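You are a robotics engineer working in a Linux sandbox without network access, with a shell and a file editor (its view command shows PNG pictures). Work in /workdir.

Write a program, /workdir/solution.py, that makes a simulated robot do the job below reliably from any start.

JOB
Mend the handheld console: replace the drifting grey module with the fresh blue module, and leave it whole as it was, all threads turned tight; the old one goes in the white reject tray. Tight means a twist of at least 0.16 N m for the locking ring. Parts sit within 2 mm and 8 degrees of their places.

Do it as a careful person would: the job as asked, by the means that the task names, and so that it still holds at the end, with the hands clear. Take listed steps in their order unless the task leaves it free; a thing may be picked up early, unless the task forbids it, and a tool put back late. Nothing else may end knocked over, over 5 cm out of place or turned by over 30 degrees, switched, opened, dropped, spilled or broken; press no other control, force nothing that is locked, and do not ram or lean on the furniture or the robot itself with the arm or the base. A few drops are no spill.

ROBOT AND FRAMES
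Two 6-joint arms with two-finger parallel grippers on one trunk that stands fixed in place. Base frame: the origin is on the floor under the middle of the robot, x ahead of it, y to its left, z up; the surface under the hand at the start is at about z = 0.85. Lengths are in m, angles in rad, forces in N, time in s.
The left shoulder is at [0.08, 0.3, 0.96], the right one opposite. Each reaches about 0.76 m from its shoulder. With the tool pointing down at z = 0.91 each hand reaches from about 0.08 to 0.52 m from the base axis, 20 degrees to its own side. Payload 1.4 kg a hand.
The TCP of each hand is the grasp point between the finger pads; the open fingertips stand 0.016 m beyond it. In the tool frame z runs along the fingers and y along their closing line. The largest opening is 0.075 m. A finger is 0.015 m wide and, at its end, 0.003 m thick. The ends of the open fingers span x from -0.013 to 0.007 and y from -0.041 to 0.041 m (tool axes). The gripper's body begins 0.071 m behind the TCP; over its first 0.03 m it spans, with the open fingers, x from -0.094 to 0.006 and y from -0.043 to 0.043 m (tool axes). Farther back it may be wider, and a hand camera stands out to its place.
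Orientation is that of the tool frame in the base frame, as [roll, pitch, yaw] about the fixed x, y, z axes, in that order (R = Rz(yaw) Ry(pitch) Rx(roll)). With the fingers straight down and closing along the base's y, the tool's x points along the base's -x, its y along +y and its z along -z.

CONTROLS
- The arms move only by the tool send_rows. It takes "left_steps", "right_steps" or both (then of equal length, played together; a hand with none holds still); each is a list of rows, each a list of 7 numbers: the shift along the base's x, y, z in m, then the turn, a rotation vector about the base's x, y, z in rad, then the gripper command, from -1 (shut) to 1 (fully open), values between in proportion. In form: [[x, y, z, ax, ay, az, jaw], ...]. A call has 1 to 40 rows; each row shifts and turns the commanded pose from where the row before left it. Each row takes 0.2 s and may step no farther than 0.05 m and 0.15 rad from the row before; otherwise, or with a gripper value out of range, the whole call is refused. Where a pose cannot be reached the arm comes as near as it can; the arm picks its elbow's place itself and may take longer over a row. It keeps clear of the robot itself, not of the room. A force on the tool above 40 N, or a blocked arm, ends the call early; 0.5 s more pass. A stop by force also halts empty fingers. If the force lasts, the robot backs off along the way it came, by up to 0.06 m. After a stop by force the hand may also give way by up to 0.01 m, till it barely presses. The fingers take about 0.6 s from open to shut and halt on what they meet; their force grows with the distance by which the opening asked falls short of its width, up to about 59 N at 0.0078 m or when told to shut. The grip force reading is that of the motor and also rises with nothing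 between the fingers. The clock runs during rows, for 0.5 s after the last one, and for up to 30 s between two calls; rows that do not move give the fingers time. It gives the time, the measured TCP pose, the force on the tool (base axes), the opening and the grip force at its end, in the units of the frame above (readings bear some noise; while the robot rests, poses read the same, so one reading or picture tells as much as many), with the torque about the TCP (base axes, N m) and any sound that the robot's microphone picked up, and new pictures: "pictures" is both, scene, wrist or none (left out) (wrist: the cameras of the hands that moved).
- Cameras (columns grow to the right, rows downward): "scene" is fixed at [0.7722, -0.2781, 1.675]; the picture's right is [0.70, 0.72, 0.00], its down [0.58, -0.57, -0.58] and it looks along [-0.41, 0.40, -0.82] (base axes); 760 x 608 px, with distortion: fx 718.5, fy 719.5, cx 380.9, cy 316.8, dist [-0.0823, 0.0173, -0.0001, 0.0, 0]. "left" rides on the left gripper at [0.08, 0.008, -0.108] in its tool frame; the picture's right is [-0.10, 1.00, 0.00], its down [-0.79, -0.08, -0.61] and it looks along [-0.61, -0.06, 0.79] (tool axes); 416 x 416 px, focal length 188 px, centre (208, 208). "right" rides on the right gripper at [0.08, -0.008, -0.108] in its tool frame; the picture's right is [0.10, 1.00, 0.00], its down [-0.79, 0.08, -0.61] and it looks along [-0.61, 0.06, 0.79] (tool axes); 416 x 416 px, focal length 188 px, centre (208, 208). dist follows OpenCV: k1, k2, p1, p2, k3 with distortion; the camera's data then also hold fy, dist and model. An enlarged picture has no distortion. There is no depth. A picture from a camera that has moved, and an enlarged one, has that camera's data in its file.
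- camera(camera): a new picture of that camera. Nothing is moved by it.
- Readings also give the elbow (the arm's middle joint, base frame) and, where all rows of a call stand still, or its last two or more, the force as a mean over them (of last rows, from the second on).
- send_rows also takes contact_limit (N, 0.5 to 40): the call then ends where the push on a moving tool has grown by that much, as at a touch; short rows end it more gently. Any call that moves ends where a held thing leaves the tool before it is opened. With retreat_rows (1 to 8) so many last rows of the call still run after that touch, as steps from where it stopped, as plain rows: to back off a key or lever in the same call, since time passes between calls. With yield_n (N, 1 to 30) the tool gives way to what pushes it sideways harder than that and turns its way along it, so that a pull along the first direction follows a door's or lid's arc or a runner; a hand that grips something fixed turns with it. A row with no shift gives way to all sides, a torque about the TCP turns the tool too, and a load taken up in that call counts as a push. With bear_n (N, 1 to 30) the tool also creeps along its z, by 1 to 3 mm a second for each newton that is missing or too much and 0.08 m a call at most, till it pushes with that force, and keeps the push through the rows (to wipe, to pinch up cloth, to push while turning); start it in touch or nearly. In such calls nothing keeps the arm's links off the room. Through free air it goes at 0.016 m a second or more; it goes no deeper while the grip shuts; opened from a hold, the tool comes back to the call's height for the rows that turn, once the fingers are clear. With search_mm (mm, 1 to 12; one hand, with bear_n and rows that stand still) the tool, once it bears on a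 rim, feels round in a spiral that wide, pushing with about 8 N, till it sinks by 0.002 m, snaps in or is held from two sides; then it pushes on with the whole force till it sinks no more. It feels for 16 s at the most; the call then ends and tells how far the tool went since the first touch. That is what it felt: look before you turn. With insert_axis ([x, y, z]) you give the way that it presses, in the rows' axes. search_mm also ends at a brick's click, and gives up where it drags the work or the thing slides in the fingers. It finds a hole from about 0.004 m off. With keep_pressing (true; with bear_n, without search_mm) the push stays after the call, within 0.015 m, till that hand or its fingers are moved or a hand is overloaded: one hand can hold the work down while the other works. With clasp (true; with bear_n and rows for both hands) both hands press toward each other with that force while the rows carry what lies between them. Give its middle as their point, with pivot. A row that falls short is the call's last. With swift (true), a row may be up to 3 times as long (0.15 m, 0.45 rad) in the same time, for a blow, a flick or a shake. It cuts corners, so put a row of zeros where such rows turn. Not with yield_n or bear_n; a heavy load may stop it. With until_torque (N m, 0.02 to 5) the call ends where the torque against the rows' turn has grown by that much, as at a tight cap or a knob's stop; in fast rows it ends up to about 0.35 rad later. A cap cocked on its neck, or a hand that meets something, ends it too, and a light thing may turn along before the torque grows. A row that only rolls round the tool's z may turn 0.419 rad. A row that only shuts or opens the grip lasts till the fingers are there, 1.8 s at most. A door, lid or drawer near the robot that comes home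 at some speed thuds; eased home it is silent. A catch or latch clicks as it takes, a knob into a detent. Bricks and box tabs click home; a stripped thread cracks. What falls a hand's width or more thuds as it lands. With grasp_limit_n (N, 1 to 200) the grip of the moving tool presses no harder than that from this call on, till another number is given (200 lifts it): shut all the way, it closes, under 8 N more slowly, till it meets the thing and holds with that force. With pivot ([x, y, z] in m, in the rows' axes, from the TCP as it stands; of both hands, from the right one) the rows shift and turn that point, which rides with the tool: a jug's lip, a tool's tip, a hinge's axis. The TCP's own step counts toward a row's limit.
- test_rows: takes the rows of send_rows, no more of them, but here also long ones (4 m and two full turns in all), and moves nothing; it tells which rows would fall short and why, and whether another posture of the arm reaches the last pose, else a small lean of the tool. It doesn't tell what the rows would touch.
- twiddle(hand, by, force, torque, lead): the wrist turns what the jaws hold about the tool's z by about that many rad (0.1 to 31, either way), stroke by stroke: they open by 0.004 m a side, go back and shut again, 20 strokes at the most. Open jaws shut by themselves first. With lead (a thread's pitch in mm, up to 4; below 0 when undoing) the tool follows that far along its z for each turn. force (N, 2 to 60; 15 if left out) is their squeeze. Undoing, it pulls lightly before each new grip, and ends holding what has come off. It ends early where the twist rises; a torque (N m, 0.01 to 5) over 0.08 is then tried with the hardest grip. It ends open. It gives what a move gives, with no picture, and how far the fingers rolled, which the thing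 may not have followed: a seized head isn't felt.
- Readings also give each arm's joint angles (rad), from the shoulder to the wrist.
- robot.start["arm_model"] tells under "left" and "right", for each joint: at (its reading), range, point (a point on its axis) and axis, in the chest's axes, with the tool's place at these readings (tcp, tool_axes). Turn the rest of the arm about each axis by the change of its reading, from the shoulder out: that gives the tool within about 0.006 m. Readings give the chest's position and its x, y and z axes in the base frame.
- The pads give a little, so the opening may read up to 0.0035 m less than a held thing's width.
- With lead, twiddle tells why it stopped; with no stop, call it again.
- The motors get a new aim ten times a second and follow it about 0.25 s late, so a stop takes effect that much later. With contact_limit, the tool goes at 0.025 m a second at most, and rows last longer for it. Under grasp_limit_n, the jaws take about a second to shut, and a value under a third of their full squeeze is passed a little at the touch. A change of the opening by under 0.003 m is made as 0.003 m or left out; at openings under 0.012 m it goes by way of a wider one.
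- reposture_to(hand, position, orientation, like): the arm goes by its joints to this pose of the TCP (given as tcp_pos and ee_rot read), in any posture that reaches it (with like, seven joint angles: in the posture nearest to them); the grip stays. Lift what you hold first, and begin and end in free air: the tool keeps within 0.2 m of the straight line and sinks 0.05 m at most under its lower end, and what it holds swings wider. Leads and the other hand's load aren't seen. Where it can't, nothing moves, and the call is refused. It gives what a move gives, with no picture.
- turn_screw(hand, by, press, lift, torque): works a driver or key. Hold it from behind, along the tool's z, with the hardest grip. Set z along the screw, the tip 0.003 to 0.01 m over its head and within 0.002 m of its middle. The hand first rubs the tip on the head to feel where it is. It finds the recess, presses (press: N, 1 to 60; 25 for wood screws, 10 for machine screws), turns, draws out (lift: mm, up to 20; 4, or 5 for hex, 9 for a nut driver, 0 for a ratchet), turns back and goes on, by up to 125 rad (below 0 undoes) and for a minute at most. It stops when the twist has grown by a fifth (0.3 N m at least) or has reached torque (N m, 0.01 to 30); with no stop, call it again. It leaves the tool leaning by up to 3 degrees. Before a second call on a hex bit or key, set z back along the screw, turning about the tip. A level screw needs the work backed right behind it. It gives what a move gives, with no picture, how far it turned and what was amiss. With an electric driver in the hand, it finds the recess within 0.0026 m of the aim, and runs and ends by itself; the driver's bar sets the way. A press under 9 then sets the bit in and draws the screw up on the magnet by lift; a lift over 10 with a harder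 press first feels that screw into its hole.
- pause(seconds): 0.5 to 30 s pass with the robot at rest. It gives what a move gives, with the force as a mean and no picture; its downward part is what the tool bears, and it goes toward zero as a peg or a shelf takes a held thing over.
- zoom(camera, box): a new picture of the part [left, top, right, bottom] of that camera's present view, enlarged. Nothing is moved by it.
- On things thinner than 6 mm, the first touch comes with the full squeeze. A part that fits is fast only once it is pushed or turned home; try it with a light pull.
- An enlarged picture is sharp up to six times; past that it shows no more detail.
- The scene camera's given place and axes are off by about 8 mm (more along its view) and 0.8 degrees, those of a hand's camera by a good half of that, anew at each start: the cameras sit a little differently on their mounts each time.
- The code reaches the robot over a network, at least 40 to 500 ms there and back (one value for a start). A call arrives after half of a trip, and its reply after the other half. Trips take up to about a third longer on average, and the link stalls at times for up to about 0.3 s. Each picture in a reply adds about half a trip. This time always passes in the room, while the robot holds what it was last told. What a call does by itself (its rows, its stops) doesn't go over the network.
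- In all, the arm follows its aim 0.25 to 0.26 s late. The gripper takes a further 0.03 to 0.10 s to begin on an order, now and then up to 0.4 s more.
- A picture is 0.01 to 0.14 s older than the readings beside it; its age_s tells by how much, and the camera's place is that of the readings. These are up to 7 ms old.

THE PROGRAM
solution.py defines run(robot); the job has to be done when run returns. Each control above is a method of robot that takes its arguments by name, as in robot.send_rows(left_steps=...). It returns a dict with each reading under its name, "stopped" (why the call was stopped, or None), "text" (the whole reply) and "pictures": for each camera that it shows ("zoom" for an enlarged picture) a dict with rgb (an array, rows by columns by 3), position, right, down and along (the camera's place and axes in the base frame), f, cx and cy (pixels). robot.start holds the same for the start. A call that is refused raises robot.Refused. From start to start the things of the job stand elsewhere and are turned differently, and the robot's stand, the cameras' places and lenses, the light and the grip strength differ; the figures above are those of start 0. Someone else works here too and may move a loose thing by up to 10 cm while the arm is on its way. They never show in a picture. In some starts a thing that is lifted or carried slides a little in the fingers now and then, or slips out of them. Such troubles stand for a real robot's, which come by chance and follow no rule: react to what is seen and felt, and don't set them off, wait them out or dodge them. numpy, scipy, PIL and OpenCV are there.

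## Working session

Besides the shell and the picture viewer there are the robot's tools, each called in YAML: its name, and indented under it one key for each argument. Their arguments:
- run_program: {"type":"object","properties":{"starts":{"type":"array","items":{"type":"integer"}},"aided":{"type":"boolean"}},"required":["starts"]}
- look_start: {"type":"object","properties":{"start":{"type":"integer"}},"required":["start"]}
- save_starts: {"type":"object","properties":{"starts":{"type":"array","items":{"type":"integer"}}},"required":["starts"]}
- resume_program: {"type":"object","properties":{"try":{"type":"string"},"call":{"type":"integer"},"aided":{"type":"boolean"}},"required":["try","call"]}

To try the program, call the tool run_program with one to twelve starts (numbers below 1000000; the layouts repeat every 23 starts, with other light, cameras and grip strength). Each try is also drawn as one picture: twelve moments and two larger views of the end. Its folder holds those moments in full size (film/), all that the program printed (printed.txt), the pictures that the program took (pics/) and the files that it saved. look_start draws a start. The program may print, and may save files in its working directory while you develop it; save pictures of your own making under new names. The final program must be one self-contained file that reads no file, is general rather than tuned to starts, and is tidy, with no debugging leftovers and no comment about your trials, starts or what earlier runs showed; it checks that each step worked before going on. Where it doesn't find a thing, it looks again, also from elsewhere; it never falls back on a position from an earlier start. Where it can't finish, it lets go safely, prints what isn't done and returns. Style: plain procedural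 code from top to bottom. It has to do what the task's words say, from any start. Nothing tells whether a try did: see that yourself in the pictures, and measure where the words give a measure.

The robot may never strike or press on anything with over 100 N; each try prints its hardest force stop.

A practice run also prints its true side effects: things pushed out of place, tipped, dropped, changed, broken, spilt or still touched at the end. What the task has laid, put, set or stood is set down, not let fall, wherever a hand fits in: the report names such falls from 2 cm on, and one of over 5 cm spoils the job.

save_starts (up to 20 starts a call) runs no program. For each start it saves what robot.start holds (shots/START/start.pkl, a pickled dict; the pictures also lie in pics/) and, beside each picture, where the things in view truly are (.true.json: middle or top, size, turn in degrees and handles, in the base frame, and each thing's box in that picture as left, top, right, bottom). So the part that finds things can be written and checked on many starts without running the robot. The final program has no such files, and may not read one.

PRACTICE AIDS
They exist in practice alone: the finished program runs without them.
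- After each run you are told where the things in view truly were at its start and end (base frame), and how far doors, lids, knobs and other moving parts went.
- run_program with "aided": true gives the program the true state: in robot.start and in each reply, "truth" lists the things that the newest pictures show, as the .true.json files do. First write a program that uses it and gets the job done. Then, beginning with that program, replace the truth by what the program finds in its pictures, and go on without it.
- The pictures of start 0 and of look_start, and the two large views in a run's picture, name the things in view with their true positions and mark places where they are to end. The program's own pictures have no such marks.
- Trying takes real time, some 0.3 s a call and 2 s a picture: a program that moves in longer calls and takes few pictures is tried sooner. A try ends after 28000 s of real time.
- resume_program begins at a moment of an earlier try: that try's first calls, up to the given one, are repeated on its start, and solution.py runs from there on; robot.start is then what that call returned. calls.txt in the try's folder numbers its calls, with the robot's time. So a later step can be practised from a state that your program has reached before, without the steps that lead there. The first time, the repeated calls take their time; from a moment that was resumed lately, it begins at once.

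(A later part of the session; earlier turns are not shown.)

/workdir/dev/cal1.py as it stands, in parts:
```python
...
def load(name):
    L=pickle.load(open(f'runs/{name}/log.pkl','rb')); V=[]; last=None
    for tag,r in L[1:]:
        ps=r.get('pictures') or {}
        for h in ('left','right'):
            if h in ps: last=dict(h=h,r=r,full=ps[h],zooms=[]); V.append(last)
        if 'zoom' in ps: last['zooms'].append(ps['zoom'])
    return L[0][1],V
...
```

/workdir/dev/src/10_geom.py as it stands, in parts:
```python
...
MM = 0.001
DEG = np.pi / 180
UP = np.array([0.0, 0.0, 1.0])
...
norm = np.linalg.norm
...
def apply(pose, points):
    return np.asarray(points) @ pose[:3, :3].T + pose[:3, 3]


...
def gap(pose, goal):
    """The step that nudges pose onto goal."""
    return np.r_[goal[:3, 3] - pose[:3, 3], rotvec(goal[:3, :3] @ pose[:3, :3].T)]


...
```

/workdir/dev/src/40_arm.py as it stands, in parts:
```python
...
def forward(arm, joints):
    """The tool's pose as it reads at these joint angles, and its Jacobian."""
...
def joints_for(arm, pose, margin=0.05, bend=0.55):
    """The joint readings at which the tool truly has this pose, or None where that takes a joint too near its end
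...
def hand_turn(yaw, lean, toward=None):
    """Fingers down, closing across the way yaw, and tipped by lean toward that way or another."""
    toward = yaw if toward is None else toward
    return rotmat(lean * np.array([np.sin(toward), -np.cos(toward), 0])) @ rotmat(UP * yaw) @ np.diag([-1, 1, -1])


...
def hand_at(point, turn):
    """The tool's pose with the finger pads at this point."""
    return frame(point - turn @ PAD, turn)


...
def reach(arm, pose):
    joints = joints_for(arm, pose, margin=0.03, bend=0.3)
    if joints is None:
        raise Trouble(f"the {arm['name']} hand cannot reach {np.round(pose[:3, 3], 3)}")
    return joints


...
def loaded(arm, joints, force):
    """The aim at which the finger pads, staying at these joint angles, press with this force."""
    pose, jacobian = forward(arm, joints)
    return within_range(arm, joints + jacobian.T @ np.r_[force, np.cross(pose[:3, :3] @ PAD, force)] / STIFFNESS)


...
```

```bash
cd /workdir; cat dev/src/20_solids.py dev/src/25_parts.py dev/src/30_fit.py
```

```text
# ---------------------------------------------------------------- shapes: convex solids, in mm

def rect(x0, x1, y0, y1):
    return [(x0, y0), (x1, y0), (x1, y1), (x0, y1)]


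def circle(radius, x=0.0, y=0.0, count=36):
    angles = np.arange(count) * 2 * np.pi / count
    return np.c_[x + radius * np.cos(angles), y + radius * np.sin(angles)]


def grip_outline(x, half, y0, y1, radius):
    """The outline of the console's grip: square on the screen's side, rounded on the other."""
    angles = np.linspace(0, np.pi / 2, 6)
    arc = np.c_[half - radius + radius * np.cos(angles), y1 - radius + radius * np.sin(angles)]
    return np.vstack([[(-half, y0), (half, y0)], arc, arc[::-1] * [-1, 1]]) + [x, 0]


def hull(colour, points):
    points = np.asarray(points, float) * MM
    planes = np.unique(ConvexHull(points).equations.round(7), axis=0)
    return {"colour": colour, "points": points, "planes": planes}


def solid(colour, *levels):
    """The hull of outlines, each followed by the heights at which it lies."""
    return hull(colour, [(x, y, z) for outline, *heights in levels for z in heights for x, y in outline])


def placed(pose, shape, colour=None):
    result = []
    for piece in shape:
        normals = piece["planes"][:, :3] @ pose[:3, :3].T
        result.append({"colour": colour or piece["colour"], "points": apply(pose, piece["points"]),
                       "planes": np.c_[normals, piece["planes"][:, 3] - normals @ pose[:3, 3]]})
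    return result


# Each part has its origin at the middle of its underside, on the axis of the stick. Its axes are those of the
# console: x away from the player, y toward the grip with the drifting stick, z up.

def module_shape(plastic):
    plate = [(-10.35, -12.85), (4.45, -12.85), (10.35, -6.95), (10.35, 10.85), (-10.35, 10.85)]
    return [solid(plastic, (plate, 0, 3.15)),
            solid("grey", (rect(-6.5, 6.5, -6.5, 6.5), 3.15, 13.9)),
            solid(plastic, (rect(-4.5, 4.5, 6.5, 9.2), 3.85, 11.15), (rect(-2.2, 2.2, 6.5, 9.2), 13.4)),
            solid(plastic, (rect(6.5, 9.2, -4.5, 4.5), 3.85, 11.15), (rect(6.5, 9.2, -2.2, 2.2), 13.4)),
            solid("metal", (rect(-4, 4, -11.45, -6.5), 3.15, 5.15)),
            solid("metal", (rect(-3.25, 3.25, -11.25, -6.5), 5.15, 8.4)),
            solid("grey", (circle(1.73, count=16), 13.9, 21), (circle(1.05, count=16), 21.7)),
            solid("dark", (circle(4.6, count=24), 13.9, 13.95))]


HUES = ("orange", "gold", "green", "blue", "white")
CAP, COVER, RING, OLD, NEW = "thumb cap", "grip cover", "locking ring", "grey module", "blue module"
SHAPES = {
    CAP: [solid("dark", (circle(9.8), 13.7, 17.1), (circle(8.95), 17.5)), solid("dark", (circle(4.4), 0, 13.7))],
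    COVER: [solid("orange", (grip_outline(-12, 50, -26.66, 27, 17.6), 0, 19.3),
                  (grip_outline(-12, 49, -25.66, 26, 16.6), 20.3)),
            solid("dark", (rect(-49.6, -26.4, -3.6, 3.6), 20.3, 21.9)),
            solid("dark", (rect(-41.6, -34.4, -11.6, 11.6), 20.3, 21.9)),
            solid("white", (rect(13.8, 32.1, -21.1, 13.1), 20.3, 20.35)),
            solid("mask", (circle(8.5, count=12), 20.3, 20.35))],
    RING: [solid("gold", (circle(22.35), 0, 13.4), (circle(21.55), 15.7)), solid("dark", (circle(6.45), 15.7, 15.75))],
    OLD: module_shape("pale"),
    NEW: module_shape("blue"),
}
SEATS = {name: frame([0, 0, 14.3 * MM if name == CAP else 0]) for name in SHAPES}
POCKET = [(-10.75, -13.25), (4.7, -13.25), (10.75, -7.2), (10.75, 11.25), (-10.75, 11.25)]
SCREEN = [solid("metal", (rect(-62, 38, -155, -27), -14, 3))]
SOCKET = SCREEN + [solid("green", (grip_outline(-12.2, 44.75, -21.7, 21.7, 11.5), -0.05, 0)),
                   solid("metal", (circle(19.15), 0, 4.85)),
                   solid("mask", (POCKET, 4.85, 4.9)),
                   solid("metal", (rect(32.35, 36, -24, 7), 0, 3.6)),
                   solid("metal", (rect(-60, -56.45, -24, 7), 0, 3.6)),
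                   solid("metal", (rect(-42, -26, 21.55, 25), 0, 3.6))]
LEFT_GRIP = (SCREEN + SHAPES[COVER][:-1] + placed(SEATS[CAP], SHAPES[CAP])
             + [solid("dark", (circle(7.4), 20.3, 20.35))])
RIGHT_STICK = frame([0, -182 * MM, 0])
RIGHT_GRIP = placed(inv(RIGHT_STICK), SCREEN) + [
    solid("orange", (grip_outline(-12, 50, -26.8, 27, 17.6) * [1, -1], -1.2, 18.5),
          (grip_outline(-12, 48.2, -25, 25.2, 15.8) * [1, -1], 20.3)),
    solid("dark", (circle(9.85), 27.6, 30.9)),
    solid("dark", (circle(6.8, count=24), 20.3), (circle(4.4, count=24), 27.6)),
    *(solid("dark", (circle(4.5, x + row, y, 16), 20.3, 21.9))
      for x, y in ((-46, 13), (-43, 0), (-38, -13)) for row in (0, 14))]
FINGER = [hull("mask", [(x, y, z) for x0, x1, thickness, z in levels for x in (x0, x1) for y in (-0.5, thickness)])
          for levels in ([(-9, 5, 4, 17), (-26, 6, 8, -6)], [(-26, 6, 8, -6), (-34, 9, 21, -40)])]

# ---------------------------------------------------------------- fitting shapes to pictures

def colour_map(picture, colour):
    """How much each pixel looks like the colour: about 1 for yes and 0 for no."""
    if colour not in picture:
        red, green, blue = np.moveaxis(picture["smooth"], 2, 0)
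        total = red + green + blue + 40
        if colour == "orange":
            value = (red - blue) / total * 3.2 - 0.25
        elif colour == "gold":
            value = (np.minimum(red, 1.3 * green) - blue) / total * 3.0 - 0.2
        elif colour == "green":
            value = (green - np.maximum(red, 0.8 * blue)) / total * 5.0
        elif colour == "blue":
            value = (blue - np.maximum(red, 0.8 * green)) / total * 4.0
        elif colour == "white":
            value = np.minimum(blue, red) / 170
        else:
            value = np.zeros_like(red)
        picture[colour] = np.clip(value, -0.1, 1.2)
    return picture[colour]


def project(picture, points):
    local = apply(inv(picture["pose"]), points)
    return local[..., :2] / np.maximum(local[..., 2:], 0.01) * picture["f"] + picture["centre"]


def rays(picture, pixels):
    """Directions through pixels, scaled to unit depth."""
    flat = (np.asarray(pixels) - picture["centre"]) / picture["f"]
    return np.concatenate([flat, np.ones_like(flat[..., :1])], -1) @ picture["pose"][:3, :3].T


def on_level(picture, pixel, z):
    ray = rays(picture, pixel)
    return picture["pose"][:3, 3] + ray * (z - picture["pose"][2, 3]) / min(ray[2], -1e-3)


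def first_hit(picture, pixels, scene):
    """For each pixel, the number of the nearest solid (-1 for none) and its depth."""
    origin, directions = picture["pose"][:3, 3], rays(picture, pixels)
    which, depth = np.full(len(pixels), -1), np.full(len(pixels), np.inf)
    for number, piece in enumerate(scene):
        rate = directions @ piece["planes"][:, :3].T + 1e-12
        reach = -(piece["planes"][:, :3] @ origin + piece["planes"][:, 3]) / rate
        enter, leave = np.where(rate < 0, reach, 0).max(1), np.where(rate > 0, reach, np.inf).min(1)
        hit = (enter < leave) & (enter > 0) & (enter < depth)
        which[hit], depth[hit] = number, enter[hit]
    return which, depth


def outline_samples(picture, piece):
    """Evenly spaced places on a solid's outline: the two corners, the share between them, pixel and normal."""
    corners = project(picture, piece["points"])
    first = cv2.convexHull(corners.astype(np.float32), returnPoints=False)[:, 0]
    second = np.roll(first, -1)
    sides = corners[second] - corners[first]
    lengths = norm(sides, axis=1) + 1e-9
    ends = np.r_[0, np.cumsum(lengths)]
    at = np.arange(2.0, ends[-1], max(4.0, ends[-1] / 400))
    side = np.searchsorted(ends, at, "right") - 1
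    share = (at - ends[side]) / lengths[side]
    pixels = corners[first[side]] + sides[side] * share[:, None]
    normals = sides[side][:, ::-1] * [1, -1] / lengths[side, None]
    depth = np.maximum(apply(inv(picture["pose"]), piece["points"])[:, 2], 0.01)
    near, far = depth[first[side]], depth[second[side]]
    share = share * near / (share * near + (1 - share) * far)
    inside = ((pixels > 3) & (pixels < np.array(picture["smooth"].shape[1::-1]) - 3)).all(1)
    inside &= np.minimum(near, far) > 0.01
    return first[side][inside], second[side][inside], share[inside], pixels[inside], normals[inside]


def sample(image, pixels):
    return map_coordinates(image, [pixels[..., 1] - 0.5, pixels[..., 0] - 0.5], order=1, mode="nearest")


def nearest_edge(picture, pixels, normals, inner, outer, reach):
    """Along each normal, the offset and the strength of the best step from colour inner to colour outer."""
    offsets = np.arange(-np.ceil(reach) - 3, np.ceil(reach) + 3.1, 0.5)
    along = normals[:, ::-1] * [-1, 1]
    grid = (pixels[:, None, None] + offsets[:, None, None] * normals[:, None, None]
            + np.array([-1.5, 0, 1.5])[:, None] * along[:, None, None])
    rgb = np.stack([sample(picture["smooth"][..., c], grid).mean(2) for c in range(3)], -1)
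    if inner in HUES or outer in HUES:
        profile = sample(colour_map(picture, inner) - colour_map(picture, outer), grid).mean(2)
        step = profile[:, 3:-7] - profile[:, 7:-3]
    else:
        step = norm(rgb[:, 3:-7] - rgb[:, 7:-3], axis=2) / (rgb[:, 5:-5].mean(2) + 40)
    peak = (step[:, 1:-1] >= step[:, :-2]) & (step[:, 1:-1] > step[:, 2:])
    worth = peak * np.clip(step[:, 1:-1], 0, 0.4) * np.exp(-0.7 * (offsets[6:-6] / reach) ** 2)
    rows, best = np.arange(len(pixels)), worth.argmax(1)
    window = rgb[rows[:, None], best[:, None] + np.arange(1, 12)]
    change = window[:, 0] - window[:, -1]
    share = np.einsum("nkc,nc->nk", window - window[:, -1:], change) / ((change ** 2).sum(1)[:, None] + 1e-6)
    offset = offsets[best + 6] + np.clip(0.5 * np.clip(share, 0, 1).sum(1) - 2.75, -1.5, 1.5)
    return offset, np.where(worth.max(1) > 0, step[rows, best + 1], 0)


def visible_outlines(picture, pose, shape, others):
    """The outlines of the shape's solids that the camera sees, grouped by the colours on their two sides. Each
    row of a group holds: solid, two corners, the share between them, pixel (2) and normal (2)."""
    scene = placed(pose, shape) + list(others)
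    colours = np.array([piece["colour"] for piece in scene] + ["plain"])
    groups = []
    for number, piece in enumerate(scene[:len(shape)]):
        if piece["colour"] == "mask":
            continue
        first, second, share, pixels, normals = outline_samples(picture, piece)
        points = piece["points"][first] * (1 - share[:, None]) + piece["points"][second] * share[:, None]
        depth = apply(inv(picture["pose"]), points)[:, 2]
        front, _ = first_hit(picture, pixels - normals, scene)
        behind, behind_depth = first_hit(picture, pixels + 1.5 * normals, scene)
        seen = (front == number) & (behind_depth > depth - 0.5 * MM - 4 * depth / picture["f"])
        rows = np.c_[np.full(len(first), number), first, second, share, pixels, normals]
        for outer in sorted(set(colours[behind[seen]]) - {piece["colour"], "mask"}):
            if piece["colour"] != "metal" or outer in HUES:
                groups.append((piece["colour"], outer, rows[seen & (colours[behind] == outer)]))
    return groups


def find_edges(picture, pose, shape, others, reach):
    """The rows of the visible outlines, with the pixel of the edge found and how far it can be trusted."""
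    found = [np.zeros((0, 9))]
    for inner, outer, rows in visible_outlines(picture, pose, shape, others):
        offset, strength = nearest_edge(picture, rows[:, 4:6], rows[:, 6:8], inner, outer, reach)
        rows[:, 4:6] += offset[:, None] * rows[:, 6:8]
        found.append(np.c_[rows, np.clip((strength - 0.04) / 0.1, 0, 1)])
    return np.vstack(found)


def edge_points(shape, edges):
    start = np.cumsum([0] + [len(piece["points"]) for piece in shape])[edges[:, 0].astype(int)]
    points = np.vstack([piece["points"] for piece in shape])
    return (points[start + edges[:, 1].astype(int)] * (1 - edges[:, 3:4])
            + points[start + edges[:, 2].astype(int)] * edges[:, 3:4])


def fit(pictures, shape, guess, spread, others=(), reach=4 * MM, prior=None):
    """Refine a pose, known to within spread (three shifts, three turns), until the shape's outlines lie on the
    pictures' edges. Gives the pose, the share of the outline that matches and the information matrix."""
    pose, prior = guess, guess if prior is None else prior
    stiffness = np.diag(1 / np.asarray(spread, float) ** 2)
    scales = [p["f"] / norm(guess[:3, 3] - p["pose"][:3, 3]) for p in pictures]
    for stage in (1, 0.7, 0.45, 0.25, 0.12, 0, 0):
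        widths = [max(stage * reach * scale, 2.0) for scale in scales]
        edges = [find_edges(p, pose, shape, others, width) for p, width in zip(pictures, widths)]
        if sum(map(len, edges)) < 12:
            return guess, 0.0, np.zeros((6, 6))
        for strictness in (0.7, 0.5, 0.35):
            information, pull, matches = np.zeros((6, 6)), np.zeros(6), []
            for picture, rows, width in zip(pictures, edges, widths):
                points = apply(pose, edge_points(shape, rows))
                local = apply(inv(picture["pose"]), points)
                normals = rows[:, 6:8]
                miss = ((rows[:, 4:6] - project(picture, points)) * normals).sum(1)
                slope = np.c_[normals, -(local[:, :2] * normals).sum(1) / local[:, 2]] * picture["f"] / local[:, 2:]
                slope = slope @ picture["pose"][:3, :3].T
                slope = np.c_[slope, np.cross(points - pose[:3, 3], slope)]
                soft = max(strictness * width, 1.0)
                weight = rows[:, 8] / (1 + (miss / soft) ** 2) ** 2 / (2 * soft) ** 2
                information += (slope.T * weight) @ slope
                pull += slope.T @ (weight * miss)
                matches.append((rows[:, 8] > 0.3) & (np.abs(miss) < 1.5))
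            pose = nudge(pose, np.linalg.solve(information + stiffness, pull + stiffness @ gap(pose, prior)))
    return pose, np.concatenate(matches).mean(), information


def edge_map(picture, inner, outer, octant):
    """How much each pixel looks like an edge from colour inner to colour outer that faces the given way."""
    key = (inner, outer, octant) if inner in HUES or outer in HUES else ("any", octant % 8)
    if key not in picture:
        x, y = np.cos(octant * np.pi / 8), np.sin(octant * np.pi / 8)
        image = picture["smooth"] if key[0] == "any" else colour_map(picture, outer) - colour_map(picture, inner)
        slope_x, slope_y = (cv2.Sobel(image, cv2.CV_32F, i, 1 - i) / 4 for i in (1, 0))
        across, along = x * slope_x + y * slope_y, x * slope_y - y * slope_x
        if key[0] == "any":
            step = (norm(across, axis=2) - norm(along, axis=2)) / (image.mean(2) + 40)
        else:
            step = across - np.abs(along)
        value = step / (np.abs(step) + 0.15) * (step > 0.02)
        picture[key] = cv2.GaussianBlur(value.astype(np.float32), (0, 0), 0.7)
    return picture[key]


def slide(picture, pose, shape, others, span):
    """Shift a pose across the picture, by up to span, to where its outlines match best. Gives score and pose."""
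    origin = project(picture, pose[:3, 3])
    pad = int(span * picture["f"] / norm(pose[:3, 3] - picture["pose"][:3, 3])) + 1
    height, width = picture["smooth"].shape[:2]
    total, count = np.zeros((2 * pad + 1, 2 * pad + 1), np.float32), 8
    for inner, outer, rows in visible_outlines(picture, pose, shape, others):
        octants = np.round(np.arctan2(rows[:, 7], rows[:, 6]) * 8 / np.pi).astype(int) % 16
        for (x, y), octant in zip(rows[:, 4:6].astype(int), octants):
            left, right, top, low = max(x - pad, 0), min(x + pad + 1, width), max(y - pad, 0), min(y + pad + 1, height)
            total[top - y + pad:low - y + pad, left - x + pad:right - x + pad] += edge_map(
                picture, inner, outer, octant)[top:low, left:right]
        count += len(rows)
    row, column = np.unravel_index(total.argmax(), total.shape)
    place = on_level(picture, origin + [column - pad, row - pad], pose[2, 3])
    return total.max() / count, frame(place, pose[:3, :3])


def recognise(picture, shape, guesses, spread, others=(), span=15 * MM):
    """The best fit of a shape from several rough poses. Gives the pose and the share of outline that matches."""
    size = np.ptp(np.vstack([piece["points"] for piece in shape if piece["colour"] != "mask"]), axis=0).max()
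    ratio = min(1.0, 64 * norm(guesses[0][:3, 3] - picture["pose"][:3, 3]) / (min(size, 0.06) * picture["f"]))
    small = {"smooth": cv2.resize(picture["smooth"], None, fx=ratio, fy=ratio, interpolation=cv2.INTER_AREA),
             "pose": picture["pose"], "f": picture["f"] * ratio, "centre": picture["centre"] * ratio}
    ranked = sorted((slide(small, guess, shape, others, span) for guess in guesses), key=lambda x: -x[0])
    fits = []
    for _, pose in ranked[:4]:
        pose = slide(small, pose, shape, others, size / 8)[1]
        fits.append(fit([picture], shape, pose, spread, others, reach=min(size / 12, 5 * MM))[:2])
    return max(fits, key=lambda x: x[1])
```

```bash
cd /workdir; cat dev/overlay.py dev/full.py dev/y1.py dev/lg.sh dev/w.py dev/ed.py; ls runs | tail -20; ls runs/042_start4; ls shots
```

```text
# ======== development overlay ========
import pickle, os, time, sys
np.set_printoptions(precision=4, suppress=True, linewidth=200)
DEV = {"calls": 0, "n": 0, "truth": {}, "t0": time.time(), "clock": 0}
LOGF = open("log.txt", "w"); CALLF = open("forces.txt", "w")
def log(*a):
    print("[%d %.0f]" % (DEV["calls"], DEV["clock"]), *a, file=LOGF, flush=True)
def pstr(T):
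    return "(%.1f %.1f %.1f | %.1f %.1f %.1f)" % (*(T[:3, 3] * 1e3), *(Rotation.from_matrix(T[:3, :3]).as_euler("xyz", degrees=True)))
def gstr(g): return "(%.1f %.1f %.1f | %.1f %.1f %.1f)" % (*(g[:3] * 1e3), *(g[3:] / DEG))
def truth_str(*keys):
    return "; ".join("%s %s y%s t%s%s" % (n, [round(v*1e3) for v in t["centre"]], t["yaw"], t["tilt"], "" if c == DEV["calls"] else "(old)") for n, (c, t) in DEV["truth"].items() if any(k in n for k in keys))
class Spy:
    def __init__(self, robot): self.robot, self.start, self.Refused = robot, robot.start, robot.Refused
    def __getattr__(self, name):
        def call(**kw):
            DEV["calls"] += 1
            r = getattr(self.robot, name)(**kw)
            DEV["last"] = r; DEV["clock"] = r.get("clock", DEV["clock"])
            for t in r.get("truth", []) if r.get("pictures") else []:
                if "centre" in t and "tilt" in t: DEV["truth"][t["name"]] = (DEV["calls"], t)
            if name == "send_rows":
                print(DEV["calls"], "%.1f" % r["clock"], list(kw)[0][0], len(list(kw.values())[0]), *["%s F%s T%s w%.1f g%.0f" % (s[0], r[s + "_ft_force"], r[s + "_ft_torque"], 1e3 * r[s + "_gripper_width"], r[s + "_finger_force"]) for s in ("left", "right")], file=CALLF, flush=True)
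                extra = " | ".join(l for l in r["text"].split("\n") if not l.startswith(("clock", "left_", "right_", "chest", "left joints", "right joints", "stops so far")))
                if extra or r["stopped"]: log("   >>", r["stopped"], extra[:300])
            return r
        return call
def draw(pic, T, shape, others=()):
    im = np.ascontiguousarray(np.clip(pic["smooth"][:, :, ::-1], 0, 255).astype(np.uint8))
    e = find_edges(pic, T, shape, others, 2.0)
    if len(e):
        for a, row in zip(project(pic, apply(T, edge_points(shape, e))), e):
            ok = row[8] > 0.3 and abs((row[4:6] - a) @ row[6:8]) < 1.5
            cv2.circle(im, tuple(np.round(a * 16 - 8).astype(int).tolist()), 12, (0, 255, 0) if ok else (255, 0, 255), -1, cv2.LINE_AA, 4)
    return im
def shape_name(shape):
    for k, v in list(SHAPES.items()) + [(k, v) for k, v in globals().items() if isinstance(v, list) and k.isupper()]:
        if v is shape: return k.replace(" ", "")
    return "shape%d" % len(shape)
def note_fit(kind, pic, shape, T, q, others, guess):
    DEV["n"] += 1; os.makedirs("fits", exist_ok=True); nm = shape_name(shape)
    im = draw(pic, T, shape, others); cv2.putText(im, "%d c%d %s %.2f" % (DEV["n"], DEV["calls"], nm, q), (4, 16), 0, 0.55, (0, 255, 255), 1, cv2.LINE_AA)
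    cv2.imwrite("fits/%03d.jpg" % DEV["n"], im, [1, 88])
    pickle.dump(dict(pic={k: (pic[k].astype(np.float16) if k == "smooth" else pic[k]) for k in ("smooth", "pose", "f", "centre")}, shape=nm, T=T, q=q, others=others, guess=guess), open("fits/%03d.pkl" % DEV["n"], "wb")) if DEV.get("keep") else 0
    log("  %s#%d %s q=%.2f %s d%s" % (kind, DEV["n"], nm, q, pstr(T), gstr(gap(guess, T))))
_fit, _recognise = fit, recognise
def fit(pictures, shape, guess, spread, others=(), *a, **k):
    out = _fit(pictures, shape, guess, spread, others, *a, **k)
    if not DEV.get("inner"): note_fit("fit", pictures[-1], shape, out[0], out[1], others, guess)
    return out
def recognise(picture, shape, guesses, spread, others=(), *a, **k):
    DEV["inner"] = True
    out = _recognise(picture, shape, guesses, spread, others, *a, **k)
    DEV["inner"] = False
    note_fit("rec", picture, shape, out[0], out[1], others, guesses[0])
    return out
def traced(name, show=lambda *a, **k: ""):
    inner = globals()[name]
    def outer(*a, **k):
        try:
            out = inner(*a, **k)
        except Trouble as t:
            if not getattr(t, "logged", False): log("!! TROUBLE in", name, ":", t, "|", truth_all()); t.logged = True; DEV["troubles"].append("%s@%d" % (t, DEV["calls"]))
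            raise
        log(name, show(out, *a, **k))
        return out
    globals()[name] = outer
DEV["troubles"] = []
def truth_all(): return truth_str("cap", "cover", "ring", "module", "console")
def armstr(arm): return "%s pads %s w %.1f F %.1f" % (arm["name"][0], (pads(arm) * 1e3).round(1), arm["width"] * 1e3, arm["push"])
def heldstr(arm): return armstr(arm) + (" part " + pstr(carried(arm)) if arm["holds"] else "")
traced("move", lambda o, arm, *p, **k: armstr(arm) + " err " + gstr(gap(p[-1], tool(arm))))
traced("travel", lambda o, arm, p, *a, **k: armstr(arm) + " err " + gstr(gap(p, tool(arm))))
traced("calibrate", lambda o, arm, *a: "%s %s offs %s mount %s" % (arm["name"], pstr(o), arm["offsets"].round(3), gstr(gap(arm["rated mount"], arm["mount"]))))
traced("look_at_console", lambda o, arm: pstr(places["console"]) + " " + truth_str("console"))
traced("hold_console", lambda o: armstr(arms["right"]))
traced("locate", lambda o, arm, name, *a: "%s %s %s | %s" % (name, o, pstr(places[name]) if name in places else "", truth_str(name.split()[-1])))
traced("see_in_hand", lambda o, arm: "%s %s hold %s | %s" % (o, heldstr(arm), pstr(frame(apply(inv(arm["load"]), PAD), inv(arm["load"])[:3, :3] @ np.diag([-1, 1, -1]))), truth_str(arm["holds"].split()[-1])))
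traced("take_hold", lambda o, arm, *a: armstr(arm))
traced("set_down", lambda o, arm, p: pstr(p))
traced("pull", lambda o, arm, *a: "%s %s" % (o, armstr(arm)))
traced("new_grip", lambda o, arm, *a: armstr(arm))
traced("swing", lambda o, arm, f, a, *b: "%.0f twist %.2f F %.1f" % (a / DEG, arm["twist"], arm["push"]))
traced("slide_in", lambda o, arm: "h %.1f rel %s" % (height_over_seat(arm) * 1e3, pstr(inv(seat(arm["holds"])) @ carried(arm))))
traced("feel_for_stick", lambda o, arm: "h %.1f rel %s" % (height_over_seat(arm) * 1e3, pstr(inv(seat(arm["holds"])) @ carried(arm))))
traced("push_home", lambda o, arm: "%s h %.1f" % (o, height_over_seat(arm) * 1e3))
for _n in ("find_tray", "search", "move_over", "fetch", "unscrew", "carry", "find_console", "let_go", "recover", "rest"):
    traced(_n, lambda o, *a, **k: "%s %s" % ([x if isinstance(x, str) else x["name"] for x in a if isinstance(x, (str, dict))], o))
traced("grips_in", lambda o, p: None if o is None else pstr(o))
traced("tray_in", lambda o, p: "%s %s" % (o, truth_str("reject")))
traced("hints", lambda o, p, n: "%s %s" % (n, np.round(o, 3).tolist()))
def keeping(name):
    inner = globals()[name]
    def outer(*a):
        pic = inner(*a); os.makedirs("wide", exist_ok=True)
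        pickle.dump(dict(pic={k: (pic[k].astype(np.float16) if k == "smooth" else pic[k]) for k in ("smooth", "pose", "f", "centre")}, places=places, arm={k: v for k, v in a[0].items() if k != "robot"} if a else None,
                         truth=DEV["last"].get("truth")), open("wide/%03d.pkl" % DEV["calls"], "wb"))
        cv2.imwrite("wide/%03d.jpg" % DEV["calls"], np.clip(pic["smooth"][:, :, ::-1], 0, 255).astype(np.uint8), [1, 90])
        log(name)
        return pic
    globals()[name] = outer
keeping("wide_view"); keeping("overview")
STATE = ("places", "spots", "seated", "lost")
def checkpoint(name):
    pickle.dump(dict(arms={n: {k: v for k, v in a.items() if k != "robot"} for n, a in arms.items()}, calls=DEV["calls"], world={k: globals()[k] for k in STATE}), open("cp_%s.pkl" % name, "wb"))
def restore(robot, run, name):
    d = pickle.load(open("/workdir/runs/%s/cp_%s.pkl" % (run, name), "rb"))
    for a in d["arms"].values(): a["robot"] = robot
    arms.update(d["arms"])
    for k, v in d["world"].items(): globals()[k].clear(); globals()[k].update(v)
    DEV["calls"] = d["calls"]
def save_pic(name, pic):
    pickle.dump({k: pic[k] for k in ("smooth", "pose", "f", "centre")}, open(name + ".pkl", "wb"))
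RESUME, STOP = None, 99
_persist, _run = persist, run
def persist(step, *a):
    n = next(i for i, s in enumerate(ALL_STEPS) if s[1:] == (step, *a))
    if n >= STOP: raise SystemExit
    checkpoint("%d" % n); log("==== STEP", n, ALL_STEPS[n][0], "|", truth_all())
    return _persist(step, *a)
ALL_STEPS = list(STEPS)
def run(robot):
    spy = Spy(robot)
    try:
        if RESUME:
            restore(spy, *RESUME)
            for _, *step in ALL_STEPS[int(RESUME[1]):]: persist(*step)
            for arm in arms.values(): rest(arm)
        else:
            _run(spy)
    except SystemExit: pass
    except Exception:
        import traceback; tb = traceback.format_exc(); log(tb); print(tb[-900:])
    log("END", truth_all())
    print("clock %.0f calls %d cpu %.0f" % (DEV["clock"], DEV["calls"], time.process_time()), DEV["troubles"])

def run(robot):
    spy = Spy(robot); restore(spy, "038_start4", "1")
    R = arms["right"]
    def look(tag):
        r = DEV["last"]
        pic = wide_view(R)
        g = places["console"] @ RIGHT_STICK
        T, q = recognise(pic, RIGHT_GRIP, [g], [0.01] * 3 + [0.05] * 3, fingers(R), 0.04)
        print(tag, np.round(r["right_joint angles"], 3), r["right_ft_force"], "%.2f" % q, gstr(gap(g, T)))
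    spot = np.array([-7, -116, 9]) * MM
    for lean, op in ((25, 0), (25, 0.02), (25, 0), (33, 0.02), (33, 0), (41, 0)):
        turn = hand_turn(-10 * DEG, lean * DEG, 65 * DEG)
        p = hand_at(apply(places["console"], spot) + UP * 0.05, turn)
        if joints_for(R, p) is None: print("no", lean); continue
        travel(R, p, opening=op); look("%d %s" % (lean, op))
        for i in range(2):
            take_reading(R, spy.pause(seconds=0.5)); look("   ")
#!/bin/bash
# lg.sh RUN FROM TO [pattern] [width]
awk -v a=$2 -v b=$3 '{n=substr($1,2)+0; if (n>=a && n<=b) print}' /workdir/runs/$1/log.txt | grep -vE " (carry|let_go|rest|wide_view|overview|fetch|recover) " | grep -E "${4:-.}" | sed -e 's/console grip //g; s/console thumb //g; s/handheld //g; s/worn joystick module \[[^;]*;\?//g; s/new joystick module \[[^;]*;\?//g; s/new thumb cap \[[^;]*;\?//g; s/drifting //g; s/fresh //g;s/  */ /g' | cut -c1-${5:-200}
import pickle,cv2,numpy as np,glob,sys,os
src=''.join(open(f).read() for f in sorted(glob.glob('/workdir/dev/src/*.py')))
exec(src)
np.set_printoptions(precision=3,suppress=True,linewidth=200)
def wide(run,n):
    d=pickle.load(open(f'/workdir/runs/{run}/wide/{n:03d}.pkl','rb')) if isinstance(n,int) else pickle.load(open(n,'rb'))
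    d['pic']['smooth']=d['pic']['smooth'].astype(np.float32)
    places.clear(); places.update(d['places'])
    return d['arm'],d['pic'],d['truth']
def sub(p, *pairs):
    p='/workdir/dev/'+p if p.endswith('overlay.py') else '/workdir/dev/src/'+p
    s=open(p).read()
    for a,b in pairs:
        assert s.count(a)==1,(p,a,s.count(a))
        s=s.replace(a,b)
    open(p,'w').write(s)
def cut(p, start, end, new):
    p='/workdir/dev/src/'+p
    s=open(p).read(); a=s.index(start); b=s.index(end,a) if end else len(s)
    open(p,'w').write(s[:a]+new+s[b:])
033_start0
034_start0
035_start0
036_start0
037_start0
038_start0
038_start13
038_start4
039_start4
040_start4
041_start1
041_start14
041_start4
041_start9
042_start14
042_start2
042_start3
042_start4
042_start5
042_start9
calls.txt
cp_0.pkl
cp_1.pkl
film
film.png
fits
forces.txt
log.txt
pics
printed.txt
solution.py
wide
0
1
10
11
12
13
14
15
16
17
18
19
2
23
24
25
26
27
28
29
3
30
31
32
33
34
35
36
37
38
39
4
40
41
42
5
6
7
8
9
```

```bash
cd /workdir; dev/lg.sh 042_start4 20 60 . 220 | head -60; sed -n 20,40p runs/042_start4/forces.txt | cut -c1-200
```

```text
[20 38] rec#7 RIGHT_GRIP q=1.00 (473.0 53.9 881.7 | 6.6 -3.5 -0.5) d(1.1 27.7 17.7 | 6.6 -3.6 0.1)
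[21 41] move r pads [442.7 26.6 939.7] w 74.9 F -2.6 err (-1.1 -0.8 -4.3 | -0.4 0.2 -0.1)
[22 41] rec#8 RIGHT_GRIP q=0.93 (460.6 25.5 865.8 | 0.8 -0.8 2.4) d(4.7 -2.4 1.8 | 0.8 -0.7 0.4)
[23 45] move r pads [449.4 24.2 944.1] w 74.9 F -0.4 err (0.5 0.2 0.1 | -0.0 0.1 0.1)
[24 45] rec#9 RIGHT_GRIP q=1.00 (462.1 25.1 864.5 | 0.2 -0.2 0.2) d(1.2 1.1 0.5 | 0.2 -0.2 0.0)
[25 49] move r pads [449.5 22.5 944.7] w 74.9 F 1.4 err (-0.1 -0.7 0.7 | -0.1 -0.0 0.1)
[26 49] rec#10 RIGHT_GRIP q=0.99 (461.3 23.8 863.8 | -0.0 -0.1 -0.4) d(-0.3 0.7 -0.2 | -0.0 -0.1 0.1)
[27 53] move r pads [448.2 22.7 941. ] w 74.9 F -0.6 err (-1.5 -1.1 -3.0 | -0.2 0.2 -0.1)
[28 53] rec#11 RIGHT_GRIP q=0.89 (460.3 24.6 864.0 | -0.1 0.3 -0.3) d(-1.5 0.9 -0.0 | -0.1 0.3 0.2)
[29 56] move r pads [450.5 25. 946.5] w 74.9 F 1.1 err (0.9 0.8 2.4 | 0.2 0.1 0.1)
[30 56] rec#12 RIGHT_GRIP q=0.91 (461.5 24.8 864.8 | -0.4 -0.1 -0.1) d(-0.1 0.7 0.8 | -0.4 -0.1 0.1)
[30 56] calibrate right (460.7 24.1 864.0 | 0.0 0.0 -0.3) offs [-0. 0.013 0.009 0.091 0.032 -0.019] mount (-3.7 -0.0 2.9 | 0.4 -0.0 -0.0)
[30 56] ==== STEP 1 take off the thumb cap | blue module [559, 213, 861] y93.0 t0; cover [470, 211, 874] y-90.0 t0; cap [482, 211, 887] y-90.0 t0; console [470, 120, 873] y-90.0 t0; locking ring [482, 211, 872] y-90.0 t0
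[31 60] travel l pads [463.9 389.2 984.6] w 74.9 F -1.4 err (0.3 -0.9 -0.3 | -0.1 0.3 -0.2)
[32 60] wide_view
[33 64] travel r pads [466. 92.5 922.7] w 0.0 F -0.1 err (0.5 0.3 -0.3 | 0.0 -0.2 -0.0)
[34 64] fit#13 RIGHT_GRIP q=0.93 (471.6 26.7 864.1 | 0.4 0.1 -0.5) d(-0.3 0.5 0.1 | 0.4 0.1 -0.0)
[34 64] look_at_console (473.4 208.2 864.0 | 0.0 0.0 -0.5) cover [470, 211, 874] y-90.0 t0; cap [482, 211, 887] y-90.0 t0; console [470, 120, 873] y-90.0 t0
[35 66] move r pads [463.3 91.9 893.6] w 0.0 F -0.7 err (-2.1 -0.3 0.6 | -0.1 0.1 0.0)
[37 70] >> stopped in row 8 (right hand): the arm was blocked (hand on something outside); the commanded pose is now the measured one stopped in row 8 (right hand): the arm was blocked (hand on something outside); the co
[37 70] !! TROUBLE in hold_console : stopped in row 8 (right hand): the arm was blocked (hand on something outside); the commanded pose is now the measured one | blue module [559, 213, 861] y93.0 t0(old); cover [470, 211
[41 76] travel r pads [461.3 88.5 914. ] w 0.0 F -1.4 err (-4.1 -3.5 -8.8 | -1.7 0.7 -0.1)
[42 76] fit#14 RIGHT_GRIP q=0.93 (472.4 24.3 863.5 | 0.4 0.2 -0.4) d(0.5 -1.9 -0.5 | 0.4 0.2 0.1)
[42 76] look_at_console (473.4 208.2 864.0 | 0.0 0.0 -0.5) cover [470, 209, 874] y-90.0 t0; cap [482, 209, 887] y-90.0 t0; console [471, 118, 873] y-90.0 t0
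[43 78] move r pads [462.9 89.4 886.7] w 0.0 F -0.4 err (-2.4 -2.7 -6.2 | -1.4 0.8 -0.1)
[45 82] >> stopped in row 8 (right hand): the arm was blocked (hand on something outside); the commanded pose is now the measured one stopped in row 8 (right hand): the arm was blocked (hand on something outside); the co
[45 82] !! TROUBLE in hold_console : stopped in row 8 (right hand): the arm was blocked (hand on something outside); the commanded pose is now the measured one | blue module [559, 213, 861] y93.0 t0(old); cover [470, 209
[49 89] travel r pads [460.6 87.3 910.9] w 0.0 F -0.3 err (-4.7 -4.6 -11.8 | -2.1 1.4 -0.3)
[50 89] fit#15 RIGHT_GRIP q=0.94 (473.0 25.0 864.2 | 0.3 0.1 -0.1) d(1.1 -1.1 0.2 | 0.3 0.1 0.3)
[50 89] look_at_console (473.4 208.2 864.0 | 0.0 0.0 -0.5) cover [471, 209, 874] y-90.0 t0; cap [483, 209, 887] y-90.0 t0; console [472, 118, 873] y-90.0 t0
[51 90] move r pads [463.1 88.8 887.3] w 0.0 F -0.3 err (-2.3 -3.3 -5.6 | -1.1 0.6 -0.1)
[53 95] >> stopped in row 8 (right hand): the arm was blocked (hand on something outside); the commanded pose is now the measured one stopped in row 8 (right hand): the arm was blocked (hand on something outside); the co
[53 95] !! TROUBLE in hold_console : stopped in row 8 (right hand): the arm was blocked (hand on something outside); the commanded pose is now the measured one | blue module [559, 213, 861] y93.0 t0(old); cover [471, 209
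[57 101] travel r pads [461.4 88.5 913.9] w 0.0 F -1.0 err (-3.9 -3.5 -8.9 | -1.9 0.9 0.4)
[58 101] fit#16 RIGHT_GRIP q=0.94 (475.1 25.3 864.0 | 0.3 0.2 -0.1) d(3.1 -0.9 -0.0 | 0.3 0.2 0.3)
[58 101] look_at_console (473.4 208.2 864.0 | 0.0 0.0 -0.5) cover [472, 210, 874] y-90.0 t0; cap [484, 210, 887] y-90.0 t0; console [473, 118, 873] y-90.0 t0
[59 103] move r pads [463.5 89.3 889. ] w 0.0 F -0.8 err (-1.8 -2.8 -3.8 | -1.1 0.8 -0.0)
36 67.5 r 7 l F[-0.7, 0.4, -0.6] T[-0.03, 0.02, -0.01] w74.9 g0 r F[-0.8, -2.0, 0.7] T[0.03, 0.0, 0.0] w0.0 g38
37 70.2 r 8 l F[-0.4, -0.9, -0.3] T[-0.02, 0.01, 0.01] w74.9 g0 r F[-2.8, -2.4, 1.9] T[0.05, -0.01, 0.07] w0.0 g37
38 71.2 l 2 l F[-0.4, -0.8, -0.1] T[0.03, 0.04, -0.01] w74.9 g0 r F[-3.2, -3.5, 0.4] T[0.07, -0.01, 0.0] w0.0 g37
39 72.3 r 2 l F[0.0, 0.9, -0.4] T[-0.02, 0.04, 0.01] w74.9 g0 r F[-1.8, -1.0, 1.5] T[0.06, 0.02, 0.05] w14.8 g0
40 74.1 r 6 l F[-0.1, -0.3, 0.5] T[0.0, 0.01, 0.0] w74.9 g0 r F[0.9, 0.4, -0.6] T[0.04, 0.04, 0.0] w15.1 g0
41 76.3 r 8 l F[0.3, 0.4, -0.1] T[-0.01, 0.01, -0.02] w74.9 g0 r F[-3.1, -2.0, -1.4] T[-0.02, -0.03, -0.03] w0.0 g42
43 78.1 r 5 l F[-0.2, -0.4, 0.6] T[-0.03, 0.02, -0.02] w74.9 g0 r F[0.4, 0.1, -0.4] T[-0.02, 0.01, 0.03] w0.0 g42
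44 79.8 r 6 l F[-0.2, 0.2, -0.6] T[-0.02, 0.0, 0.02] w74.9 g0 r F[5.2, 3.1, 2.1] T[-0.08, 0.07, 0.02] w0.0 g42
45 82.5 r 8 l F[-0.4, 0.6, -0.2] T[-0.01, 0.0, -0.01] w74.9 g0 r F[-2.1, -1.2, 0.9] T[0.0, -0.01, 0.03] w0.0 g43
46 83.5 l 2 l F[0.3, 0.3, -0.2] T[-0.01, 0.05, 0.0] w74.9 g0 r F[-3.8, -3.2, 0.4] T[0.1, 0.0, 0.01] w0.0 g42
47 84.6 r 2 l F[-0.2, 0.6, -0.3] T[0.03, -0.01, -0.01] w74.9 g0 r F[-1.9, -1.3, 1.4] T[0.04, 0.03, 0.02] w14.8 g0
48 86.4 r 6 l F[0.1, -0.4, 0.3] T[-0.01, 0.03, -0.01] w74.9 g0 r F[-3.6, -2.1, -1.3] T[0.01, -0.01, 0.01] w15.1 g0
49 88.6 r 8 l F[-0.1, 1.1, 0.5] T[-0.02, -0.02, 0.0] w74.9 g0 r F[0.0, 0.9, -0.3] T[0.02, 0.02, 0.01] w0.0 g42
51 90.4 r 5 l F[0.0, -0.6, 0.4] T[-0.01, 0.0, 0.0] w74.9 g0 r F[-2.7, -1.2, -0.3] T[0.01, -0.01, -0.04] w0.0 g42
52 92.2 r 6 l F[-0.9, 0.4, -0.4] T[0.03, 0.01, 0.03] w74.9 g0 r F[3.4, 2.9, 0.6] T[-0.08, 0.0, -0.06] w0.0 g42
53 95.1 r 8 l F[0.9, -0.3, 0.5] T[-0.01, 0.01, 0.0] w74.9 g0 r F[-2.5, -3.5, 3.4] T[0.22, -0.11, -0.09] w0.0 g43
54 96.0 l 2 l F[0.4, -0.8, -0.1] T[-0.01, 0.0, 0.01] w74.9 g0 r F[-4.6, -2.4, 0.3] T[0.11, 0.0, 0.05] w0.0 g42
55 97.2 r 2 l F[0.6, -0.1, 0.8] T[-0.04, 0.03, 0.02] w74.9 g0 r F[-2.0, -0.2, 2.2] T[0.07, 0.02, 0.03] w14.8 g0
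56 99.0 r 6 l F[0.6, -0.2, -0.7] T[0.0, -0.02, 0.01] w74.9 g0 r F[-1.3, -0.4, -0.7] T[0.0, 0.0, 0.02] w15.1 g0
57 101.1 r 8 l F[-0.3, -1.3, 0.3] T[-0.02, 0.02, 0.01] w74.9 g0 r F[0.9, 1.4, -1.0] T[-0.03, 0.03, 0.0] w0.0 g42
59 103.0 r 5 l F[0.2, 0.6, -0.1] T[-0.02, 0.03, 0.01] w74.9 g0 r F[3.6, 1.9, -0.8] T[-0.04, 0.03, 0.01] w0.0 g42
```

```bash
cd /workdir; for r in 042_start9 042_start14 042_start3 042_start2 042_start5 041_start1 038_start13; do echo $r; grep -E "hold_console|TROUBLE" runs/$r/log.txt | cut -c1-150 | head -24; done
```

```text
042_start9
[37 71] hold_console r pads [407.3 -57.2 867.2] w 0.0 F 21.8
[50 93] hold_console r pads [407.3 -57.2 867.2] w 0.0 F 21.8
[63 116] hold_console r pads [407.3 -57.2 867.2] w 0.0 F 21.8
[124 239] hold_console r pads [408.9 -57.6 867. ] w 0.0 F 20.3
[185 348] hold_console r pads [407.4 -58.3 867.3] w 0.0 F 21.3
[200 378] hold_console r pads [407.4 -58.3 867.3] w 0.0 F 21.3
[206 390] hold_console r pads [407.4 -58.3 867.3] w 0.0 F 21.3
[299 523] hold_console r pads [407.4 -58.3 867.3] w 0.0 F 21.3
[314 555] hold_console r pads [407.4 -58.3 867.3] w 0.0 F 21.3
042_start14
[37 80] hold_console r pads [416.   -9.7 867.2] w 0.0 F 21.2
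[50 105] hold_console r pads [416.   -9.7 867.2] w 0.0 F 21.2
[63 131] hold_console r pads [416.   -9.7 867.2] w 0.0 F 21.2
[116 253] hold_console r pads [415.  -12.4 867.2] w 0.0 F 22.3
[165 350] hold_console r pads [414.4 -11.1 867.3] w 0.0 F 22.1
[180 384] hold_console r pads [414.4 -11.1 867.3] w 0.0 F 22.1
[186 397] hold_console r pads [414.4 -11.1 867.3] w 0.0 F 22.1
[279 550] hold_console r pads [414.4 -11.1 867.3] w 0.0 F 22.1
[294 584] hold_console r pads [414.4 -11.1 867.3] w 0.0 F 22.1
042_start3
[37 72] hold_console r pads [425.7  39.2 866.6] w 0.0 F 22.0
[50 94] hold_console r pads [425.7  39.2 866.6] w 0.0 F 22.0
[63 117] hold_console r pads [425.7  39.2 866.6] w 0.0 F 22.0
[116 228] hold_console r pads [426.3  38.3 866.5] w 0.0 F 22.0
[177 335] hold_console r pads [425.2  38.9 866.2] w 0.0 F 20.7
[192 366] hold_console r pads [425.2  38.9 866.2] w 0.0 F 20.7
[198 377] hold_console r pads [425.2  38.9 866.2] w 0.0 F 20.7
[297 524] hold_console r pads [425.2  38.9 866.2] w 0.0 F 20.7
[312 556] hold_console r pads [425.2  38.9 866.2] w 0.0 F 20.7
042_start2
[37 74] hold_console r pads [482.1 -10.2 866.7] w 0.0 F 20.9
[50 97] hold_console r pads [482.1 -10.2 866.7] w 0.0 F 20.9
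[63 121] hold_console r pads [482.1 -10.2 866.7] w 0.0 F 20.9
[124 252] hold_console r pads [480.9 -10.4 866.8] w 0.0 F 21.8
[184 357] hold_console r pads [482.2  -9.7 866.6] w 0.0 F 22.3
[196 382] !! TROUBLE in take_hold : the fingers did not shut on the locking ring | fresh blue module [480, 110, 875] y-89.0 t0(old); console grip cove
[204 394] !! TROUBLE in move : the left hand cannot reach [0.564 0.242 0.92 ] | fresh blue module [480, 110, 875] y-89.0 t0; console grip cover [510, 
[205 396] !! TROUBLE in move : the left hand cannot reach [0.564 0.242 0.92 ] | fresh blue module [480, 110, 875] y-89.0 t0(old); console grip cover [
[206 397] !! TROUBLE in move : the left hand cannot reach [0.564 0.242 0.92 ] | fresh blue module [480, 110, 875] y-89.0 t0(old); console grip cover [
[207 398] !! TROUBLE in move : the left hand cannot reach [0.564 0.242 0.92 ] | fresh blue module [480, 110, 875] y-89.0 t0(old); console grip cover [
[208 399] !! TROUBLE in move : the left hand cannot reach [0.564 0.241 0.92 ] | fresh blue module [480, 110, 875] y-89.0 t0(old); console grip cover [
[209 401] !! TROUBLE in travel : stopped in row 10 (left hand): the arm was blocked; the commanded pose is now the measured one | fresh blue module [4
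042_start5
[37 73] hold_console r pads [416.8  -7.6 867.2] w 0.0 F 22.0
[50 95] hold_console r pads [416.8  -7.6 867.2] w 0.0 F 22.0
[63 119] hold_console r pads [416.8  -7.6 867.2] w 0.0 F 22.0
[124 246] hold_console r pads [419.   -8.6 867.1] w 0.0 F 22.2
[172 327] hold_console r pads [417.4  -7.7 867.2] w 0.0 F 22.7
[182 349] !! TROUBLE in fetch : the locking ring was not where it had been | fresh blue module [431, 110, 875] y-90.0 t0; console grip cover [449, 392
[192 361] !! TROUBLE in take_hold : the fingers did not shut on the locking ring | fresh blue module [431, 110, 875] y-90.0 t0(old); console grip cove
[198 370] !! TROUBLE in take_hold : the fingers did not shut on the locking ring | fresh blue module [431, 110, 875] y-90.0 t0(old); console grip cove
[204 380] !! TROUBLE in take_hold : the fingers did not shut on the locking ring | fresh blue module [431, 110, 875] y-90.0 t0(old); console grip cove
[210 389] !! TROUBLE in take_hold : the fingers did not shut on the locking ring | fresh blue module [431, 110, 875] y-90.0 t0(old); console grip cove
[214 395] !! TROUBLE in fetch : the locking ring was not where it had been | fresh blue module [431, 110, 875] y-90.0 t0; console grip cover [469, 312
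041_start1
[37 76] hold_console r pads [467.8  -6.7 867.1] w 0.0 F 22.9
[50 101] hold_console r pads [467.8  -6.7 867.1] w 0.0 F 22.9
[63 127] hold_console r pads [467.8  -6.7 867.1] w 0.0 F 22.9
[116 247] hold_console r pads [468.6  -6.5 867. ] w 0.0 F 21.0
[178 362] hold_console r pads [469.   -4.9 866.9] w 0.0 F 21.8
[193 394] hold_console r pads [469.   -4.9 866.9] w 0.0 F 21.8
[200 412] hold_console r pads [469.   -4.9 866.9] w 0.0 F 21.8
[291 557] hold_console r pads [469.   -4.9 866.9] w 0.0 F 21.8
[306 592] hold_console r pads [469.   -4.9 866.9] w 0.0 F 21.8
038_start13
[37 63] hold_console r pads [477.6  42.7 868.8] w 0.0 F 21.8
[50 86] hold_console r pads [477.6  42.7 868.8] w 0.0 F 21.8
[63 109] hold_console r pads [477.6  42.7 868.8] w 0.0 F 21.8
[112 224] hold_console r pads [478.4  40.6 868.3] w 0.0 F 23.4
[171 325] hold_console r pads [479.9  44.3 869.9] w 0.0 F 20.7
[191 366] hold_console r pads [479.9  44.3 869.9] w 0.0 F 20.7
[280 514] hold_console r pads [479.9  44.3 869.9] w 0.0 F 20.7
[295 546] hold_console r pads [479.9  44.3 869.9] w 0.0 F 20.7
```

```bash
cd /workdir; cat > /tmp/a.py <<'E'
exec(open('/workdir/dev/w.py').read())
for run in ('042_start9','042_start14','042_start3','042_start2','041_start1','038_start13','042_start4'):
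    d=pickle.load(open(f'/workdir/runs/{run}/cp_1.pkl','rb'))
    right=d['arms']['right']; C=d['world']['places']['console']
    turns = [(lean,hand_turn(-10 * DEG, lean * DEG, 65 * DEG)) for lean in (25, 29, 33, 37, 41)]
    spot = np.array([-7, -116, 9]) * MM
    hover = apply(C, spot) + UP * 0.05
    lean,turn = next(((l,turn) for l,turn in turns if joints_for(right, hand_at(hover, turn), bend=1.1) is not None), turns[-1])
    q=reach(right,hand_at(apply(C,spot),turn))
    a=loaded(right,q,-23*UP)
    g=gap(forward(right,q)[0],forward(right,a)[0])
    print(run,C[:2,3],lean,'q',q,'dq',a-q,'defl mm',round(norm(g[:3])*1e3),'rad',round(norm(g[3:]),3), g)
E
python3 /tmp/a.py
```

```text
042_start9 [0.422 0.062] 25 q [0.427 0.481 1.672 0.607 1.275 0.671] dq [ 0.     0.12   0.085  0.131  0.163 -0.043] defl mm 109 rad 0.367 [-0.054 -0.054 -0.078 -0.288  0.227  0.006]
042_start14 [0.43 0.11] 25 q [0.552 0.548 1.567 0.599 1.352 0.788] dq [ 0.     0.13   0.09   0.166  0.141 -0.042] defl mm 123 rad 0.406 [-0.059 -0.064 -0.087 -0.324  0.245  0.008]
042_start3 [0.438 0.159] 25 q [0.619 0.676 1.363 0.695 1.33  0.897] dq [ 0.     0.138  0.091  0.161  0.156 -0.043] defl mm 130 rad 0.415 [-0.052 -0.069 -0.097 -0.354  0.217  0.009]
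042_start2 [0.495 0.11 ] 29 q [0.457 0.712 1.329 0.681 1.245 0.728] dq [ 0.     0.139  0.09   0.152  0.174 -0.047] defl mm 130 rad 0.41 [-0.058 -0.06  -0.099 -0.325  0.251  0.005]
041_start1 [0.48  0.114] 29 q [0.468 0.738 1.286 0.718 1.277 0.662] dq [ 0.     0.139  0.088  0.14   0.161 -0.044] defl mm 126 rad 0.395 [-0.057 -0.059 -0.096 -0.31   0.244  0.007]
038_start13 [0.487 0.161] 37 q [0.516 0.774 1.295 0.576 1.205 0.795] dq [ 0.     0.147  0.094  0.191  0.184 -0.054] defl mm 148 rad 0.458 [-0.064 -0.07  -0.113 -0.372  0.267 -0.001]
042_start4 [0.473 0.208] 37 q [0.63  0.738 1.336 0.372 1.242 0.91 ] dq [ 0.     0.158  0.107  0.294  0.156 -0.064] defl mm 182 rad 0.567 [-0.078 -0.088 -0.139 -0.456  0.337 -0.007]
```

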